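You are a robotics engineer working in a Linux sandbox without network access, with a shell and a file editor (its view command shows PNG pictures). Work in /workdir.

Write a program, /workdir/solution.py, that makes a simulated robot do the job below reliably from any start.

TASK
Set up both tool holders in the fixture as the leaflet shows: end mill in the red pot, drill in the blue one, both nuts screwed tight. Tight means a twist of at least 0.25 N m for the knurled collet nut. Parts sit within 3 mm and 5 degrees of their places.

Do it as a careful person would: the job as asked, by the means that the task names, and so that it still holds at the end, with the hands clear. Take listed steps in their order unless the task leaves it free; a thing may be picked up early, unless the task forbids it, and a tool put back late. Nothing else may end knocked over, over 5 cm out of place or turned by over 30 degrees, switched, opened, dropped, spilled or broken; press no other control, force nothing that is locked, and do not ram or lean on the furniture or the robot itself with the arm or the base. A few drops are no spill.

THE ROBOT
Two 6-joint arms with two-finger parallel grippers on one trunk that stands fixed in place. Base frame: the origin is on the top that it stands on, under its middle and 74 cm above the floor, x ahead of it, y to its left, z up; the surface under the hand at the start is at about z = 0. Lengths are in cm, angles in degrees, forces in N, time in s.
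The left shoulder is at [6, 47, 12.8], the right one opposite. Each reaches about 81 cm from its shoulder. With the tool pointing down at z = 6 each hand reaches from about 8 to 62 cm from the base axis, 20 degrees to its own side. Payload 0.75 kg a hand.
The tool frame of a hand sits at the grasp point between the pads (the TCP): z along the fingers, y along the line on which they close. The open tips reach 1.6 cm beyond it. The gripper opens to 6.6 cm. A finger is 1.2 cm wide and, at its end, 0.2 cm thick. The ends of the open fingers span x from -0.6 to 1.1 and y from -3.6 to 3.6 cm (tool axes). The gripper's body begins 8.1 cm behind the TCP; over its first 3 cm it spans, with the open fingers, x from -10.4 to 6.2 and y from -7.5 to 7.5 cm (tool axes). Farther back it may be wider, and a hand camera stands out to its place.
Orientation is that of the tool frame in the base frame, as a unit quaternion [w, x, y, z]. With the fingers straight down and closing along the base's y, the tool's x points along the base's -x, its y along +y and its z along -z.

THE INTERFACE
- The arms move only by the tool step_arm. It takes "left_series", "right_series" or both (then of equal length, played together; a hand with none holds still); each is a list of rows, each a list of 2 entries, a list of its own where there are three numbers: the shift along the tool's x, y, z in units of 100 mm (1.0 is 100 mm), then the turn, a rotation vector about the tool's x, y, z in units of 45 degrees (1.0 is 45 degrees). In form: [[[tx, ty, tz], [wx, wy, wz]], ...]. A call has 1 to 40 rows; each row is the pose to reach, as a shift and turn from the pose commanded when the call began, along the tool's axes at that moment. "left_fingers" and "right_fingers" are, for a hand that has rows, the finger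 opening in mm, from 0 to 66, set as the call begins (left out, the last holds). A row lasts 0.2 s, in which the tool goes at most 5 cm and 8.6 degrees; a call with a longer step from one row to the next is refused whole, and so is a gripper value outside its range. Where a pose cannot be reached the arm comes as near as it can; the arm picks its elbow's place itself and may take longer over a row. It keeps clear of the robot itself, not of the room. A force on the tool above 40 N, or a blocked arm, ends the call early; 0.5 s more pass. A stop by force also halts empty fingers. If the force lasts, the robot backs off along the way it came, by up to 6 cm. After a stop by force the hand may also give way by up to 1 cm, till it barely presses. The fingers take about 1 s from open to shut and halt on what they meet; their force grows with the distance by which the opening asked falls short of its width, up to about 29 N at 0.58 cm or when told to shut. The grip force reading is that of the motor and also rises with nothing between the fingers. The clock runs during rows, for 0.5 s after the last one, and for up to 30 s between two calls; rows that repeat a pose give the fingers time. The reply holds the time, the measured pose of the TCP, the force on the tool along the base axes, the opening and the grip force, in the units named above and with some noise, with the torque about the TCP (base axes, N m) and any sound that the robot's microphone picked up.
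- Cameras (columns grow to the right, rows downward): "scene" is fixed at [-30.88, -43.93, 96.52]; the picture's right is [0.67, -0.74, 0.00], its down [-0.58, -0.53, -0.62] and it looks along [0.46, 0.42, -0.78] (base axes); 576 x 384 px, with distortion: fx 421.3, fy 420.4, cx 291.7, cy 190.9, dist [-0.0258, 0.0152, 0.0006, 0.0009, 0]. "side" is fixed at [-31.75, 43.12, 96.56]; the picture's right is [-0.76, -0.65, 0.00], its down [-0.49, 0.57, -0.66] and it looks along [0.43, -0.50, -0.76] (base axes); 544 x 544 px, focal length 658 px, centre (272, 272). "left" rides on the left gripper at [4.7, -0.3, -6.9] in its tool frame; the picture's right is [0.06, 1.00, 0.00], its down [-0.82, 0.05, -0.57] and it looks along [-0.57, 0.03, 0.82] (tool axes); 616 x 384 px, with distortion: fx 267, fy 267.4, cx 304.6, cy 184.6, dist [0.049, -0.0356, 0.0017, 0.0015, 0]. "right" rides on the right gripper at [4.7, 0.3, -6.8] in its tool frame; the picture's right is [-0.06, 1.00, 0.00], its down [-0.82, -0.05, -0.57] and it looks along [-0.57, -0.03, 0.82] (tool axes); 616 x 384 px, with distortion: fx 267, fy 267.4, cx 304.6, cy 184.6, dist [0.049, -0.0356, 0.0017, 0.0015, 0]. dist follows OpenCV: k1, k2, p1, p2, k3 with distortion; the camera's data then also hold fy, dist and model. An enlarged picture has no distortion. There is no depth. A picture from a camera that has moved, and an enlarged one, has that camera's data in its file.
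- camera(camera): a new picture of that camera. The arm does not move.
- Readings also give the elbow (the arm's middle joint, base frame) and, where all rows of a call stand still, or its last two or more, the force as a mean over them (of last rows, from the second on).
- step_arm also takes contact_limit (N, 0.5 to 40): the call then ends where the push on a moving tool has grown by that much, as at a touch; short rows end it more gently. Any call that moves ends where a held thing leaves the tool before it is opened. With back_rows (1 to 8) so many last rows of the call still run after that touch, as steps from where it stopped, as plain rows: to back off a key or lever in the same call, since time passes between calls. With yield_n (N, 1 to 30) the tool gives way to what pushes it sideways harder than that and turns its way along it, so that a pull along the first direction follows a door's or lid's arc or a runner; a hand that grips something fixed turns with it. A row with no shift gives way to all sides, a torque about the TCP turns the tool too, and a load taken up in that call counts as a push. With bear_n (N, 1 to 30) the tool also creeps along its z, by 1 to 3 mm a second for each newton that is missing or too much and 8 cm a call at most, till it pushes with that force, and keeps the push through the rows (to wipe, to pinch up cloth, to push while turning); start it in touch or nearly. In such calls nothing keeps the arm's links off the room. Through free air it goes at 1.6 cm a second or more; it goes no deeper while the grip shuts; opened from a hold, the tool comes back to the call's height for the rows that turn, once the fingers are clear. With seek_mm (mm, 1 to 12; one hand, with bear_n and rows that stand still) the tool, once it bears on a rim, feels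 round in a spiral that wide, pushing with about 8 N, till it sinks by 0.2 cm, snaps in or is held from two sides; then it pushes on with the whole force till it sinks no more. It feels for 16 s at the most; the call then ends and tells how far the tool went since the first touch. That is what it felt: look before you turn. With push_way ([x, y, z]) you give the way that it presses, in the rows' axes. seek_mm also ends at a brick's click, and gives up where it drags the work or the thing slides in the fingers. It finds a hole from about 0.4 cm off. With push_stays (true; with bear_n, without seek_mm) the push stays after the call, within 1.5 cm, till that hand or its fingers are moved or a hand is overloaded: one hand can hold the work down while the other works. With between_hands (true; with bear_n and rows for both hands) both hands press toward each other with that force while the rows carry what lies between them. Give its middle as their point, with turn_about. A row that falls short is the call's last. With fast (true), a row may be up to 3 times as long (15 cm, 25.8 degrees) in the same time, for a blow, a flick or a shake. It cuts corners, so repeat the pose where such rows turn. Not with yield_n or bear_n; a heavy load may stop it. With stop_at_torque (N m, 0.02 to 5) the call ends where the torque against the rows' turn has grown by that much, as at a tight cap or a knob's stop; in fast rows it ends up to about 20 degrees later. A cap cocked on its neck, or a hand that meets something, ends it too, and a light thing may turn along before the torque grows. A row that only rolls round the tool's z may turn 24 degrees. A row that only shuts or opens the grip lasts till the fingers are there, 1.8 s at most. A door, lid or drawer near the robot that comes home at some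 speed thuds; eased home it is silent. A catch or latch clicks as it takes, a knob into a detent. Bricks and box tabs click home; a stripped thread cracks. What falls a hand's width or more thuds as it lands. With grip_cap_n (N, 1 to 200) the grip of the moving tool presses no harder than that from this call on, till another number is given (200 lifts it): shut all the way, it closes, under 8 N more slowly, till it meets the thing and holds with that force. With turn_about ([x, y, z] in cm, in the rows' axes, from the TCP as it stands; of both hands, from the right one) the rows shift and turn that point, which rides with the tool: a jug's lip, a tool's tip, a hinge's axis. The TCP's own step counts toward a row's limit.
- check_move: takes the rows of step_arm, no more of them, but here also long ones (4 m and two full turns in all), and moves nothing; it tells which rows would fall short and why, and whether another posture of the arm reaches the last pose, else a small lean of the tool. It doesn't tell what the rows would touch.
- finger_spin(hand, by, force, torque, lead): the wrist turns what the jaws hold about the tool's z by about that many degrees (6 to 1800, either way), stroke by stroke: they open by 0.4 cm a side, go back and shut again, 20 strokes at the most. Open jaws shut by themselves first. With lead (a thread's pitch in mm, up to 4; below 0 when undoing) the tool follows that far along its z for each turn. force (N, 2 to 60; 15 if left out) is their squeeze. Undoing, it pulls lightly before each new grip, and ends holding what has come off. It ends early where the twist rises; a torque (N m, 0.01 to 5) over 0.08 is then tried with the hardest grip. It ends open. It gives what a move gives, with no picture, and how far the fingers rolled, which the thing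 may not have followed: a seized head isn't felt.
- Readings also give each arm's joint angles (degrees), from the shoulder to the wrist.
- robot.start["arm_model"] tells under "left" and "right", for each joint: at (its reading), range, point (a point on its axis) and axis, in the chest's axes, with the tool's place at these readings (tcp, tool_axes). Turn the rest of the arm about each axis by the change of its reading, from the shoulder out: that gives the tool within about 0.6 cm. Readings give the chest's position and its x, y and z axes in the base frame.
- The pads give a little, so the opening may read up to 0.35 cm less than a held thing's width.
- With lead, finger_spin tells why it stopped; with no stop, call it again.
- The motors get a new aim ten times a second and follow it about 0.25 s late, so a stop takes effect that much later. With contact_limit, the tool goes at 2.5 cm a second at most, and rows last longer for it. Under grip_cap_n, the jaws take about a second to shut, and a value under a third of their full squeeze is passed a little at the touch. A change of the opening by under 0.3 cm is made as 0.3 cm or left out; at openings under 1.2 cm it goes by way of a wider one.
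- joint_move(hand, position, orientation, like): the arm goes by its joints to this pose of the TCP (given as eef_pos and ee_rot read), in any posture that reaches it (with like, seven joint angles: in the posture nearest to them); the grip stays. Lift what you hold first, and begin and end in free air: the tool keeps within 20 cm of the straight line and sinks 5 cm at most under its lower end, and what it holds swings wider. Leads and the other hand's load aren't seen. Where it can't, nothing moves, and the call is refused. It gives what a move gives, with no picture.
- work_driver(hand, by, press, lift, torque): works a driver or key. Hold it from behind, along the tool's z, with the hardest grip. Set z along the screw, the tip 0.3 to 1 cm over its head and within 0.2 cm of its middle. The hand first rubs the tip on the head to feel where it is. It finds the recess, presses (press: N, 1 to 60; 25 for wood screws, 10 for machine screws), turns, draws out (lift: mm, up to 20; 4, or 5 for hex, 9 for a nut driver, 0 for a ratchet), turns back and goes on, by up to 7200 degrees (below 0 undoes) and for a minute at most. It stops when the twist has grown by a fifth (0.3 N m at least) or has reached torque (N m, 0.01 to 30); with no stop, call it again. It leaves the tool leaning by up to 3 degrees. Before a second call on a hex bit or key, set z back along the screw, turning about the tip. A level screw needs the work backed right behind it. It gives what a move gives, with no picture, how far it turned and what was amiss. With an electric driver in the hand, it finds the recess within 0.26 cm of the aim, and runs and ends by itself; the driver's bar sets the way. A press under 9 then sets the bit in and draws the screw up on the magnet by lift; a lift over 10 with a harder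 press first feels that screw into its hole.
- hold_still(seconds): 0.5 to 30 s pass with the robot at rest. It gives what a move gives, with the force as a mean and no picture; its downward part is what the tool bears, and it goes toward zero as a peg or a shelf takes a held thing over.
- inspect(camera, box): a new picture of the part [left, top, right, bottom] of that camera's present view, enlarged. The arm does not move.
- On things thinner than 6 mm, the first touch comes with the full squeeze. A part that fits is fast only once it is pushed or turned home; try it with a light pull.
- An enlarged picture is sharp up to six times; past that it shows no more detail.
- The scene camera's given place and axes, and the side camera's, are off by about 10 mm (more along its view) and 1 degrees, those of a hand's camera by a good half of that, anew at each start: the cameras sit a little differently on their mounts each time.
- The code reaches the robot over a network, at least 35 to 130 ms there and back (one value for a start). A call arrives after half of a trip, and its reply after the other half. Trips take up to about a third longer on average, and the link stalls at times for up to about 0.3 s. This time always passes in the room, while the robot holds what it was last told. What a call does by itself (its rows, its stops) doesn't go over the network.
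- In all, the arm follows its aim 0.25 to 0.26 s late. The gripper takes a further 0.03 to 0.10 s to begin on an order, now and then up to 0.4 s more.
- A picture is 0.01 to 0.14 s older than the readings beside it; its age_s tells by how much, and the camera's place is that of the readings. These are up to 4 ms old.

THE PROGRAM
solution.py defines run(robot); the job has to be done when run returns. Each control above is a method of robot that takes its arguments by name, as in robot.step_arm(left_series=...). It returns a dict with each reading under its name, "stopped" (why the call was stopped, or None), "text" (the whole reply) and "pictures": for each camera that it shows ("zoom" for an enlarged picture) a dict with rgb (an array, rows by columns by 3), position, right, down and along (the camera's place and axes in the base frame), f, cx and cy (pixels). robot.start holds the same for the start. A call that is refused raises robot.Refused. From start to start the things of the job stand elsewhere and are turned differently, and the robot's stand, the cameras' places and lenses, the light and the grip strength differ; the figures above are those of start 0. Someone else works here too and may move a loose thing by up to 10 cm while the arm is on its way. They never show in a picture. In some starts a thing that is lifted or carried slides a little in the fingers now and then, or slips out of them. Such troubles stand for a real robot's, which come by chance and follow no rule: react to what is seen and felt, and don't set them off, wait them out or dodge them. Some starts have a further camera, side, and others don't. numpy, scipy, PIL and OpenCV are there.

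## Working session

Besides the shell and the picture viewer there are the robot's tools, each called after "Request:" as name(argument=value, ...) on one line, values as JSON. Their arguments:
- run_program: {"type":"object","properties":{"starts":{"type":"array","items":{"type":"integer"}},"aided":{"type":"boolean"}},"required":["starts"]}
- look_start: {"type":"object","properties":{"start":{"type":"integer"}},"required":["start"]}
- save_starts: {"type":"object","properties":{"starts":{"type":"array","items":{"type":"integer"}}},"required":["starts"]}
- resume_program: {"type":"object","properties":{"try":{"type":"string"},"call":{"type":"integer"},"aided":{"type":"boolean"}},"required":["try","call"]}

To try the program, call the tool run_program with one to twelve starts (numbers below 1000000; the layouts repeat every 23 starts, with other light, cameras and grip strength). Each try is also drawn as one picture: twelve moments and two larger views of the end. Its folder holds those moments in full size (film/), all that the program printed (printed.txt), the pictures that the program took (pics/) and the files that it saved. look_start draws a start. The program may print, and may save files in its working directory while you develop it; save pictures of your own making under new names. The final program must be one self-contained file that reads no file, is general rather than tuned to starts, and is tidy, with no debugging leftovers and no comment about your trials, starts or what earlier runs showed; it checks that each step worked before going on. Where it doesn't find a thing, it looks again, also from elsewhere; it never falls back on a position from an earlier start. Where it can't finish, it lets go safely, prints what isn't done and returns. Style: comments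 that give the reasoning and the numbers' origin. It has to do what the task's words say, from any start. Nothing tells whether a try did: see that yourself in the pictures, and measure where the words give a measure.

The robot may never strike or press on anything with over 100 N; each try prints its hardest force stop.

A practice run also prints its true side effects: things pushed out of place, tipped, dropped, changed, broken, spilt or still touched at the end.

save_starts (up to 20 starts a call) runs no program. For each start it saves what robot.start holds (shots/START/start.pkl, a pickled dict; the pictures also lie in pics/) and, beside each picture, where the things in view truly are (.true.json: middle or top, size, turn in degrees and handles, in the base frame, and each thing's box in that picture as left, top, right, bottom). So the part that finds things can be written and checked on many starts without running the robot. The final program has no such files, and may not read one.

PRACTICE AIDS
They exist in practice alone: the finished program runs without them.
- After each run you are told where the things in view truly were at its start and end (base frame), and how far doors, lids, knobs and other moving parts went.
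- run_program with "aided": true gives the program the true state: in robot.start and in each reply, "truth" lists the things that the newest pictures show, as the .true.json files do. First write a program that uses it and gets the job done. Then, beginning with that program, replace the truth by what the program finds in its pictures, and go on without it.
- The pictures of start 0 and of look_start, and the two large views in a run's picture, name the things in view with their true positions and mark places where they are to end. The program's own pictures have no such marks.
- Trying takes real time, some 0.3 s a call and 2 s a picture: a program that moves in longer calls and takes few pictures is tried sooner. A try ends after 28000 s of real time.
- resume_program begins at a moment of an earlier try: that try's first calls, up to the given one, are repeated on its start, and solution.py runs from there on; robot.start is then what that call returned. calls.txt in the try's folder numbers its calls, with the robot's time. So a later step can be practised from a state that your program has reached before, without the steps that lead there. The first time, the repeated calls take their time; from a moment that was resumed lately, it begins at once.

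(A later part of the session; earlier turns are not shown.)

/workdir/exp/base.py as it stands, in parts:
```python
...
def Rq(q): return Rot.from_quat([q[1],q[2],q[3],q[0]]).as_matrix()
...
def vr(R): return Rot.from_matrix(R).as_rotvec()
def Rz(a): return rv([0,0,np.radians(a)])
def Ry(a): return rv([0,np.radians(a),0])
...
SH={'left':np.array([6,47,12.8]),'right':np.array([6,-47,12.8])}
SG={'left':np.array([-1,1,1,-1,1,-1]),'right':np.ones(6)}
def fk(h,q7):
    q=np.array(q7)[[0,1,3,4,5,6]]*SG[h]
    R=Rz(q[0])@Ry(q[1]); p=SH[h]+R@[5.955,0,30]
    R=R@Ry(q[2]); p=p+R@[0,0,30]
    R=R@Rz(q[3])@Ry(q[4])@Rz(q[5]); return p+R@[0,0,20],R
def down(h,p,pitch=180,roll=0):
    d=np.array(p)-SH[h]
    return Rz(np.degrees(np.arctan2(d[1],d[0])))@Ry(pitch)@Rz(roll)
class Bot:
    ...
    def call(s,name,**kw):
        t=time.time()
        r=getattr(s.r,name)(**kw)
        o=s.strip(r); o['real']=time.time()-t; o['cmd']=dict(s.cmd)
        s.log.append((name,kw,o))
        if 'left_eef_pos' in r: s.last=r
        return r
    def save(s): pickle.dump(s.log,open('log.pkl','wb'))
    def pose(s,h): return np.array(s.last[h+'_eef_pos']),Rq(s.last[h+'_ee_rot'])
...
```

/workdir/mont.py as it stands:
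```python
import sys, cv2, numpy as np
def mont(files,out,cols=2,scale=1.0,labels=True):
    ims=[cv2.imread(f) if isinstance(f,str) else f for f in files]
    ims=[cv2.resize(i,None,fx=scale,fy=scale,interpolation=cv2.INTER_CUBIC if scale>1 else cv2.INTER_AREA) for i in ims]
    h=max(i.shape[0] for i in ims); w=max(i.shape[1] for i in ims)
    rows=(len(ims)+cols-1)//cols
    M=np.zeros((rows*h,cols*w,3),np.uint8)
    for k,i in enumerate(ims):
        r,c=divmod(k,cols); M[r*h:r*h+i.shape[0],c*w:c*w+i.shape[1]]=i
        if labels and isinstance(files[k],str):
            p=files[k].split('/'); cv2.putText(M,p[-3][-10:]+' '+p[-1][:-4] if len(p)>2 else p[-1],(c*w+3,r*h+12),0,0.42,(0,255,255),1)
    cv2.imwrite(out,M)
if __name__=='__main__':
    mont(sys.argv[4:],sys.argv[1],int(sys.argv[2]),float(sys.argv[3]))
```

View /workdir/v/a.png

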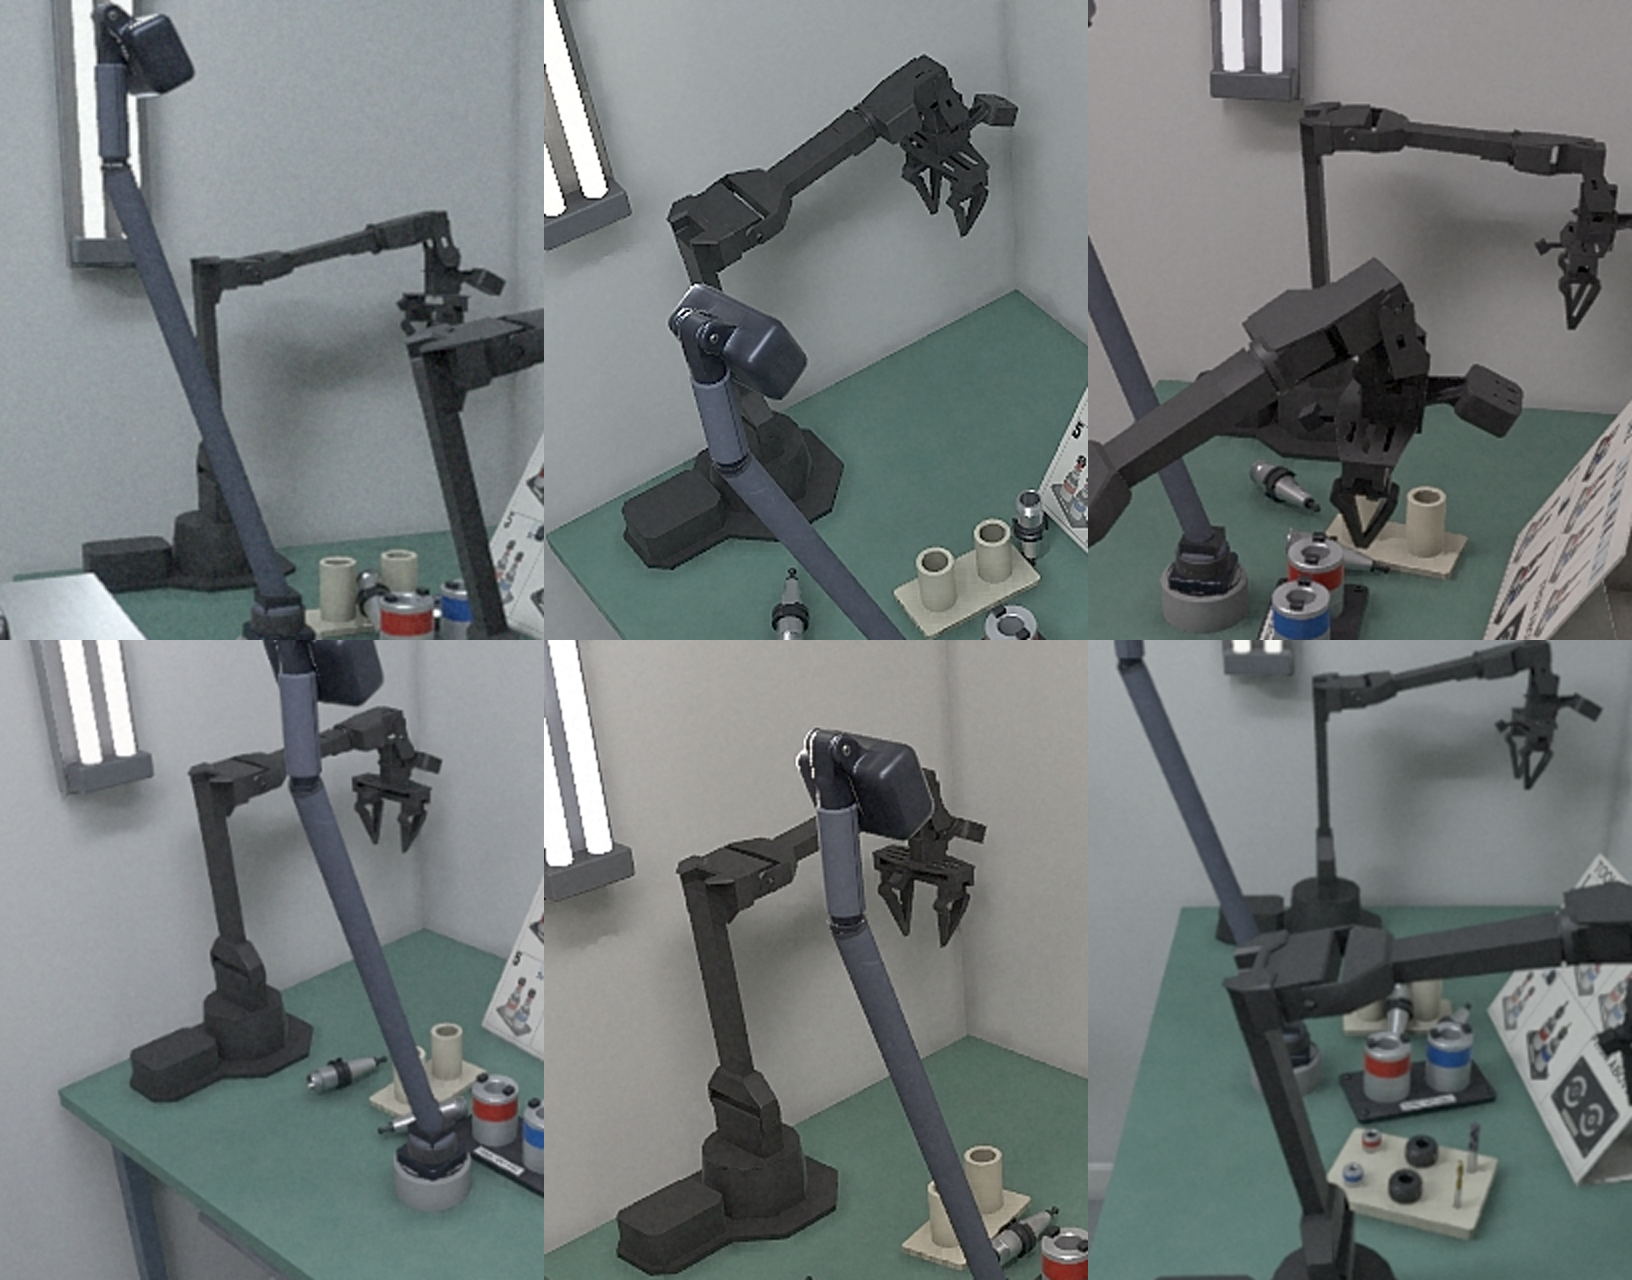

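```bash
cd /workdir; python3 - <<'E'
import pickle,numpy as np,cv2
np.set_printoptions(precision=1,suppress=True)
def ray(s,c,u,v):
    p=pickle.load(open(f'shots/{s}/start.pkl','rb'))['pictures'][c]
    K=np.array([[p['f'],0,p['cx']],[0,p.get('fy',p['f']),p['cy']],[0,0,1]])
    x,y=cv2.undistortPoints(np.array([[[u,v]]],float),K,np.array(p.get('dist',np.zeros(5)),float))[0,0]
    d=p['right']*x+p['down']*y+p['along']; return p['position'],d/np.linalg.norm(d)
def tri(rs):
    A=sum(np.eye(3)-np.outer(d,d) for o,d in rs); b=sum((np.eye(3)-np.outer(d,d))@o for o,d in rs)
    X=np.linalg.solve(A,b); return X,np.array([np.linalg.norm(np.cross(X-o,d)) for o,d in rs])
def z0(r): o,d=r; return o-d*o[2]/d[2]
# lamp front-bottom corner, +x side
print(tri([ray(7,'side',(629-544)/2,214/2),ray(5,'side',150+(1294-1088)/2,101/2),ray(19,'scene',60+152/2,(777-640)/2),ray(13,'side',(633-544)/2,(869-640)/2),ray(10,'scene',150+(1292-1088)/2,(673-640)/2)]))
print(tri([ray(10,'side',30+75/2,266/2),ray(5,'side',150+(1211-1088)/2,97/2),ray(19,'scene',60+80/2,(793-640)/2),ray(10,'scene',150+(1225-1088)/2,(671-640)/2)]))
print('table corner',z0(ray(7,'side',(1016-544)/2,290/2)),z0(ray(19,'scene',60+424/2,(930-640)/2)),z0(ray(13,'side',(968-544)/2,(1036-640)/2)))
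print('near corner',z0(ray(7,'side',(548-544)/2,531/2)),z0(ray(19,'scene',60+61/2,(1091-640)/2)),z0(ray(10,'scene',150+(1182-1088)/2,(907-640)/2)))
print('mast top',tri([ray(10,'side',30+118/2,165/2),ray(7,'side',(733-544)/2,465/2),ray(19,'scene',60+305/2,(785-640)/2),ray(13,'side',(848-544)/2,(925-640)/2),ray(10,'scene',150+(1128-1088)/2,(662-640)/2)]))
print('mast bottom',tri([ray(5,'side',150+(1200-1088)/2,535/2),ray(19,'scene',60+428/2,(1128-640)/2),ray(10,'side',30+270/2,597/2)]))
print('head',tri([ray(10,'side',30+160/2,55/2),ray(7,'side',(765-544)/2,360/2),ray(13,'side',(893-544)/2,(790-640)/2)]))
E
python3 mont.py v/a.png 3 1.0 runs/003_start0/pics/0{02_right,04_right,05_zoom,08_right,10_right,11_zoom,13_right,16_right,19_right,22_right,24_right,26_right}.png
```

```text
(array([ 0.4, 54.4, 44. ]), array([0.7, 0.8, 2.3, 0.4, 2. ]))
(array([-10.5,  53.8,  43.9]), array([1.4, 0.8, 2. , 2.7]))
table corner [59.  58.7  0. ] [52.2 51.4  0. ] [57.8 57.6  0. ]
near corner [-20.3  59.5   0. ] [-23.9  53.1   0. ] [-22.5  62.6   0. ]
mast top (array([-15.8,  -0.3,  57.2]), array([1.5, 0.1, 1.9, 0.5, 2.3]))
mast bottom (array([-0.7, -0.5,  8.8]), array([0.9, 1.5, 0.9]))
head (array([-10.5,  -1.3,  67.4]), array([1.1, 0.6, 0.5]))
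```

View /workdir/v/a.png

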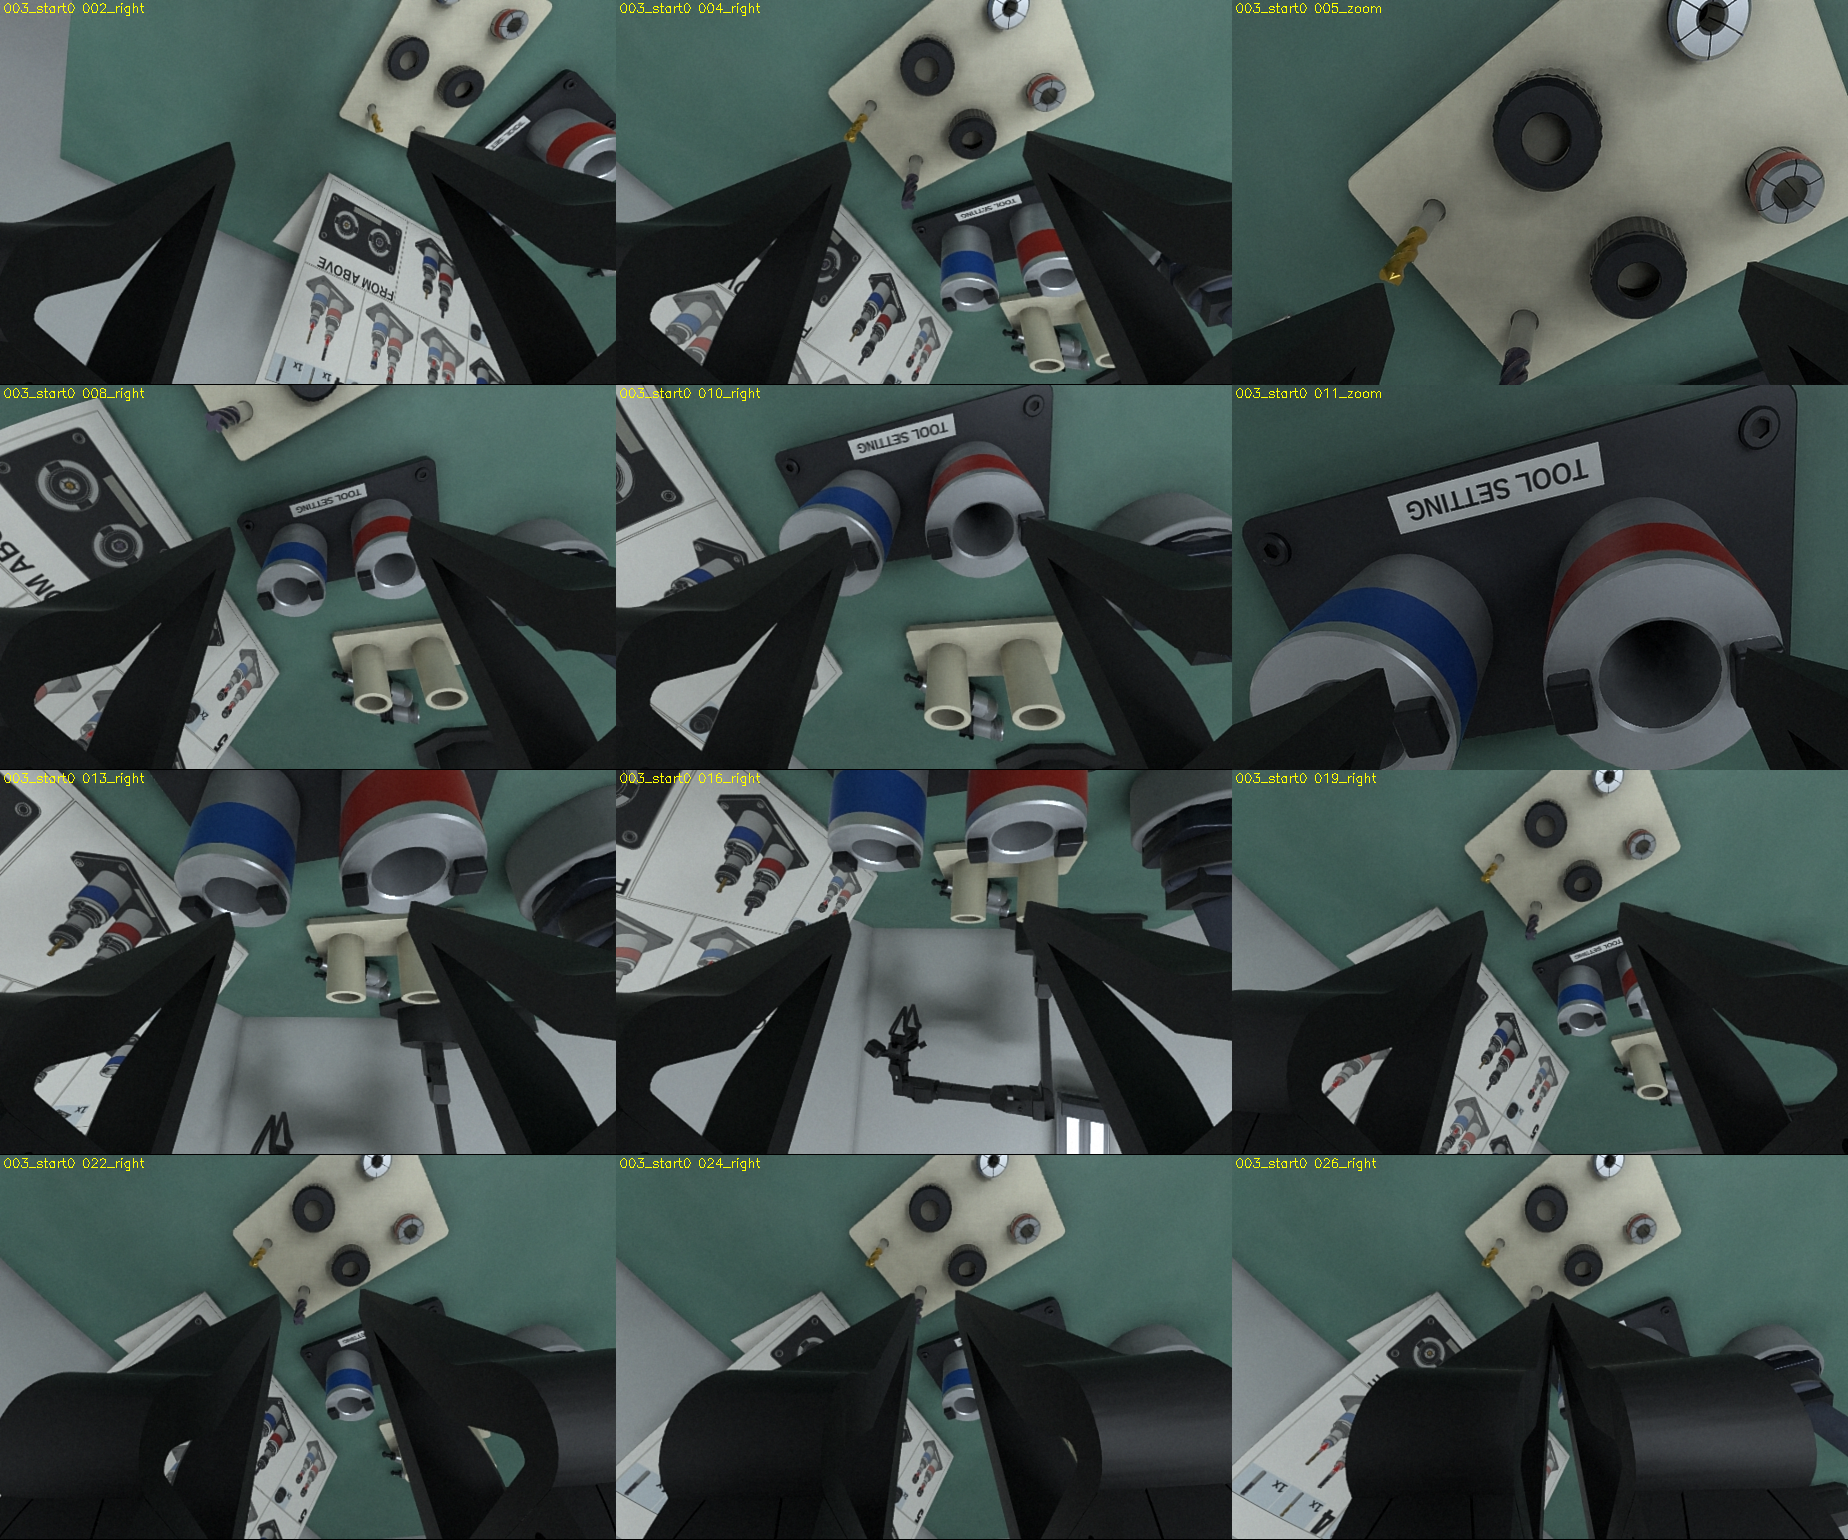

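```bash
cd /workdir; cat >> exp/base.py <<'E'
def ik(h,p,R,near=None):
    w=np.array(p)-20*R[:,2]-SH[h]
    q0=np.arctan2(w[1],w[0]); r=np.hypot(w[0],w[1]); d=np.linalg.norm(w)
    L1=np.hypot(5.955,30); a0=np.arctan2(5.955,30)
    c=(d*d+L1*L1-900)/(2*d*L1)
    if abs(c)>1: return None
    u=np.arctan2(r,w[2])-np.arccos(c)
    f=np.arctan2(r-L1*np.sin(u),w[2]-L1*np.cos(u))
    q0,q1,q2=np.degrees([q0,u-a0,f-u+a0])
    M=(Rz(q0)@Ry(q1+q2)).T@R
    out=[]
    for s in (1,-1):
        q4=s*np.degrees(np.arccos(np.clip(M[2,2],-1,1)))
        q3=np.degrees(np.arctan2(s*M[1,2],s*M[0,2])); q5=np.degrees(np.arctan2(s*M[2,1],-s*M[2,0]))
        out.append(np.array([q0,q1,q2,q3,q4,q5]))
    if near is None: near=np.array([0,0,0,0,90,0])
    return min(out,key=lambda q:np.abs(q-near)[3:].sum())
def fk6(h,q):
    q=np.array(q)*SG[h]; return fk(h,[q[0],q[1],0,q[2],q[3],q[4],q[5]])
def jmove(s,h,p,R,hold=2,grip=None,**kw):
    p0,R0=s.cmd[h]; qa=np.array(s.last[h+'_joint angles'])[[0,1,3,4,5,6]]*SG[h]
    qa=ik(h,p0,R0,qa); qb=ik(h,p,R,qa); print('   plan',qa,qb)
    n=2
    while True:
        P=[fk6(h,qa+(qb-qa)*t) for t in np.linspace(0,1,n+1)]
        if all(np.linalg.norm(a[0]-b[0])<3 and np.degrees(np.linalg.norm(vr(a[1].T@b[1])))<7.5 for a,b in zip(P,P[1:])): break
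        n+=1
    P=P[1:]+[P[-1]]*hold
    while P:
        p0,R0=s.cmd[h]; A,P=P[:40],P[40:]
        k=dict(kw); k[h+'_series']=[[list(map(float,R0.T@(a-p0)/10)),list(map(float,vr(R0.T@B)/(np.pi/4)))] for a,B in A]
        if grip is not None: k[h+'_fingers']=grip
        s.cmd[h]=A[-1]; r=s.call('step_arm',**k)
        pm,Rm=s.pose(h)
        print(len(s.log)-1,h,'cmd',s.cmd[h][0],'err',pm-s.cmd[h][0],np.degrees(vr(Rm@s.cmd[h][1].T)),'F',r[h+'_ft_force'],'w',r[h+'_grip_width'],r['stopped'])
        if r['stopped']: s.cmd[h]=s.pose(h); break
    return r
Bot.jmove=jmove
def look_zoom(s,cam,X,half,pic=None):
    p=s.call('camera',camera=cam)['pictures'][cam] if pic is None else pic
    d=np.array(X)-p['position']; z=d@p['along']; u=p['cx']+p['f']*(d@p['right'])/z; v=p['cy']+p['f']*(d@p['down'])/z
    H,W=p['rgb'].shape[:2]; hv=p['f']*half/z; hu=hv*W/H
    box=[int(np.clip(u-hu,0,W-20)),int(np.clip(v-hv,0,H-20)),int(np.clip(u+hu,20,W)),int(np.clip(v+hv,20,H))]
    return s.call('inspect',camera=cam,box=box)
Bot.zoom=look_zoom
E
cat exp/base.py - > solution.py <<'E'
def run(robot):
    b=Bot(robot)
    try:
        h='left'
        H=[t['centre'] for t in robot.start['truth'] if t['name']=='tool holder']
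        print(H)
        X=np.array([26.7,18.2,2.1])
        for p,pitch,roll in [([27,20,22],190,0),([26.7,18.2,10],195,0),([26.7,18.2,10],190,-60),([26.7,18.2,9],190,60),([24,16,9],200,90),([26.7,18.2,7],180,0)]:
            b.jmove(h,p,down(h,p,pitch,roll)); b.zoom(h,X,7)
        b.jmove(h,[20,20,24],down(h,[20,20,24],200,0)); b.zoom(h,[9,10.9,2.3],9)
        b.jmove(h,[12,15,20],down(h,[12,15,20],190,0)); b.zoom(h,[9,10.9,2.3],9)
        b.jmove(h,[12,6,15],down(h,[12,6,15],180,0)); b.zoom(h,[13,0.5,9],5)
        b.jmove(h,[25,20,24],down(h,[25,20,24],190,0))
        b.zoom('scene',X,7); b.zoom('side',X,7); b.zoom('scene',[13,-4,5],10)
    finally:
        b.save()
E
python3 - <<'E'
exec(open('/workdir/exp/base.py').read())
h='left'
for p,pitch,roll in [([27,20,22],190,0),([26.7,18.2,10],195,0),([26.7,18.2,10],190,-60),([26.7,18.2,9],190,60),([24,16,9],200,90),([26.7,18.2,7],180,0),([20,20,24],200,0),([12,15,20],190,0),([12,6,15],180,0),([25,20,24],190,0)]:
    q=ik(h,p,down(h,p,pitch,roll)); print(q, fk6(h,q)[0])
L=pickle.load(open('/workdir/runs/003_start0/log.pkl','rb'))
for n,kw,o in L[:30]:
    if 'left_eef_pos' in o:
        for h in SH:
            p,R=fk(h,o[h+'_joint angles']); print(h,p-o[h+'_eef_pos'],np.degrees(vr(R@Rq(o[h+'_ee_rot']).T)),end=' ')
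        print()
print([(n,round(o['real'],1)) for n,kw,o in L[1:30]])
E
```

```text
[-52.13   3.33  88.02   0.    98.65   0.  ] [27. 20. 22.]
[-54.29  13.58  98.44   0.    82.99   0.  ] [26.7 18.2 10. ]
[-54.29  10.36 102.28   0.    77.37 -60.  ] [26.7 18.2 10. ]
[-54.29  11.1  103.3    0.    75.6   60.  ] [26.7 18.2  9. ]
[-59.86  18.22  94.61  -0.    87.17  90.  ] [24. 16.  9.]
[-54.29   6.72 113.05  -0.    60.23   0.  ] [26.7 18.2  7. ]
[-62.59   2.5   86.97  -0.   110.54  -0.  ] [20. 20. 24.]
[-79.38   0.44  95.41   0.    94.15  -0.  ] [12. 15. 20.]
[-81.67  11.93  89.46  -0.    78.62   0.  ] [12.  6. 15.]
[-54.87   1.05  87.02  -0.   101.93  -0.  ] [25. 20. 24.]
left [ 0.02 -0.03 -0.08] [ 0.01  0.05 -0.11] right [-0.01 -0.02 -0.03] [-0.02 -0.04  0.01] 
left [-0.   -0.03 -0.06] [ 0.01  0.14 -0.11] right [ 0.02 -0.01 -0.02] [-0.07  0.1   0.08] 
left [-0.   -0.04 -0.06] [ 0.01  0.14 -0.11] right [-0.02 -0.01  0.01] [-0.01  0.03  0.06] 
left [-0.    0.02 -0.06] [ 0.01  0.14 -0.01] right [-0.01 -0.03  0.02] [-0.01 -0.07  0.11] 
left [-0.    0.02 -0.06] [ 0.01  0.14 -0.01] right [-0.02 -0.02 -0.03] [-0.09  0.07  0.09] 
left [-0.    0.02 -0.05] [ 0.01  0.14 -0.01] right [-0.04 -0.01 -0.06] [-0.12  0.04  0.13] 
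left [-0.    0.02 -0.05] [ 0.01  0.14 -0.01] right [ 0.03 -0.01 -0.03] [-0.12 -0.05 -0.  ] 
left [-0.01  0.02 -0.05] [ 0.01  0.14 -0.01] right [-0.02  0.02 -0.03] [-0.01  0.02  0.09] 
left [-0.01  0.02 -0.05] [ 0.01  0.14 -0.01] right [-0.01  0.03 -0.01] [ 0.08 -0.02  0.09] 
left [-0.01  0.02 -0.05] [ 0.01  0.14 -0.01] right [-0.03  0.01 -0.06] [-0.15  0.17  0.09] 
left [-0.01  0.02 -0.05] [ 0.01  0.14 -0.01] right [-0.03 -0.01 -0.06] [-0.16  0.17  0.05] 
left [-0.01  0.02 -0.04] [ 0.01  0.14 -0.01] right [ 0.   -0.03 -0.06] [-0.2   0.08  0.04] 
left [-0.01  0.02 -0.04] [ 0.01  0.14 -0.01] right [ 0.02  0.   -0.06] [-0.11  0.03  0.04] 
left [-0.01 -0.05  0.01] [-0.13 -0.12 -0.03] right [-0.01  0.01 -0.06] [-0.11  0.03 -0.02] 
left [-0.04 -0.04 -0.06] [ 0.03  0.16 -0.07] right [-0.01  0.01 -0.05] [-0.11  0.03 -0.02] 
[('step_arm', 2.0), ('camera', 1.1), ('step_arm', 1.9), ('camera', 0.9), ('inspect', 0.7), ('step_arm', 1.6), ('camera', 1.2), ('step_arm', 1.7), ('camera', 1.0), ('inspect', 0.7), ('step_arm', 1.7), ('camera', 1.0), ('step_arm', 1.2), ('camera', 1.1), ('step_arm', 1.8), ('step_arm', 1.2), ('camera', 0.9), ('step_arm', 1.3), ('camera', 1.2), ('step_arm', 1.3), ('camera', 0.9), ('step_arm', 1.2), ('camera', 0.9), ('step_arm', 1.7), ('camera', 1.3), ('step_arm', 1.8), ('camera', 0.9), ('step_arm', 1.5), ('camera', 0.8)]
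```

Request:
run_program(starts=[2], aided=true)

```text
start 2: the program ran to its end; ended at 28 s after 34 calls; force stops 0; side effects: none; picture: runs/004_start2/film.png
truly, at the start (base frame, cm): tightening fixture middle [13.0, -4.0, 5.0], turned -90.0 degrees; tool holder middle [9.0, 10.9, 2.3], turned 99.0 degrees; red collet middle [12.2, -22.9, 2.5], turned -93.0 degrees; end mill middle [25.1, -23.5, 4.9], turned -93.0 degrees; tool holder middle [26.7, 18.2, 2.1], turned 98.0 degrees; blue collet middle [11.8, -29.9, 2.5], turned -93.0 degrees; twist drill middle [24.8, -30.5, 4.9], turned -93.0 degrees; knurled collet nut middle [18.8, -23.2, 3.3], turned -93.0 degrees; knurled collet nut middle [18.4, -30.2, 3.3], turned -93.0 degrees; collet board middle [18.2, -26.7, 1.2], turned -93.0 degrees; tool set leaflet middle [42.4, -8.0, 13.3], turned -81.0 degrees
truly, at the end (base frame, cm): tightening fixture middle [13.0, -4.0, 5.0], turned -90.0 degrees; tool holder middle [9.0, 10.9, 2.3], turned 99.0 degrees; red collet middle [12.2, -22.9, 2.5], turned -93.0 degrees; end mill middle [25.1, -23.5, 4.9], turned -93.0 degrees; tool holder middle [26.7, 18.2, 2.1], turned 98.0 degrees; blue collet middle [11.8, -29.9, 2.5], turned -93.0 degrees; twist drill middle [24.8, -30.5, 4.9], turned -93.0 degrees; knurled collet nut middle [18.8, -23.2, 3.3], turned -93.0 degrees; knurled collet nut middle [18.4, -30.2, 3.3], turned -93.0 degrees; taper stand middle [9.8, 17.7, 4.3], turned -65.0 degrees; tool set leaflet middle [42.4, -8.0, 13.3], turned -81.0 degrees; collet board middle [18.2, -26.7, 1.2], turned -93.0 degrees
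[[9.0, 10.9, 2.3], [26.7, 18.2, 2.1]]
   plan [ 0.2  -3.78 88.73 -0.23 95.85  0.3 ] [-52.13   3.33  88.02   0.    98.65   0.  ]
1 left cmd [27. 20. 22.] err [ 0.01  0.22 -0.26] [ 0.34 -0.86  0.41] F [-2.8, 4.8, -1.6] w 6.6 None
   plan [-52.13   3.33  88.02   0.    98.65   0.  ] [-54.29  13.58  98.44   0.    82.99   0.  ]
4 left cmd [26.7 18.2 10. ] err [0.2  0.19 0.29] [ 0.25 -0.94  0.22] F [-0.2, 1.2, 2.8] w 6.6 None
   plan [-54.29  13.58  98.44   0.    82.99   0.  ] [-54.29  10.36 102.28   0.    77.37 -60.  ]
7 left cmd [26.7 18.2 10. ] err [ 0.13  0.16 -0.99] [ 1.91  0.54 -0.12] F [6.8, -10.6, 0.1] w 6.6 None
   plan [-54.29  10.36 102.28   0.    77.37 -60.  ] [-54.29  11.1  103.3    0.    75.6   60.  ]
10 left cmd [26.7 18.2  9. ] err [ 0.09  0.15 -0.47] [ 1.28 -0.08  0.36] F [3.2, -4.4, 0.9] w 6.6 None
   plan [-54.29  11.1  103.3    0.    75.6   60.  ] [-59.86  18.22  94.61  -0.    87.17  90.  ]
13 left cmd [24. 16.  9.] err [ 0.23  0.33 -0.15] [ 0.72 -0.65  0.56] F [-4.3, 9.0, -0.6] w 6.6 None
   plan [-59.86  18.22  94.61  -0.    87.17  90.  ] [-54.29   6.72 113.05  -0.    60.23   0.  ]
16 left cmd [26.7 18.2  7. ] err [ 0.03  0.19 -0.94] [ 1.75  0.39 -0.37] F [5.7, -8.1, -1.6] w 6.6 None
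   plan [-54.29   6.72 113.05   0.    60.23   0.  ] [-62.59   2.5   86.97  -0.   110.54  -0.  ]
19 left cmd [20. 20. 24.] err [ 0.12 -0.1  -1.01] [2.22 0.09 0.1 ] F [-0.2, 1.0, -5.3] w 6.6 None
   plan [-62.59   2.5   86.97  -0.   110.54  -0.  ] [-79.38   0.44  95.41   0.    94.15  -0.  ]
22 left cmd [12. 15. 20.] err [ 0.28 -0.26 -1.02] [ 2.02 -0.37  0.41] F [2.9, -11.2, 2.4] w 6.6 None
   plan [-79.38   0.44  95.41  -0.    94.15  -0.  ] [-81.67  11.93  89.46  -0.    78.62   0.  ]
25 left cmd [12.  6. 15.] err [ 0.18  0.48 -0.53] [ 1.43 -0.63  0.43] F [-1.2, 9.8, -0.8] w 6.6 None
   plan [-81.67  11.93  89.46   0.    78.62   0.  ] [-54.87   1.05  87.02  -0.   101.93  -0.  ]
28 left cmd [25. 20. 24.] err [ 0.05 -0.13 -1.28] [ 2.19  0.77 -0.07] F [0.2, -1.9, -5.6] w 6.6 None
```

```bash
cd /workdir; ls runs/004_start2/pics | grep png | tr '\n' ' '; python3 mont.py v/a.png 3 1.0 runs/004_start2/pics/*zoom.png
```

```text
000_left.png 000_right.png 000_scene.png 000_side.png 002_left.png 003_zoom.png 006_left.png 007_zoom.png 009_left.png 010_zoom.png 013_left.png 014_zoom.png 016_left.png 017_zoom.png 020_left.png 021_zoom.png 023_left.png 024_zoom.png 026_left.png 027_zoom.png 030_left.png 031_zoom.png 033_scene.png 034_zoom.png 035_side.png 036_zoom.png 037_scene.png 038_zoom.png 
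```

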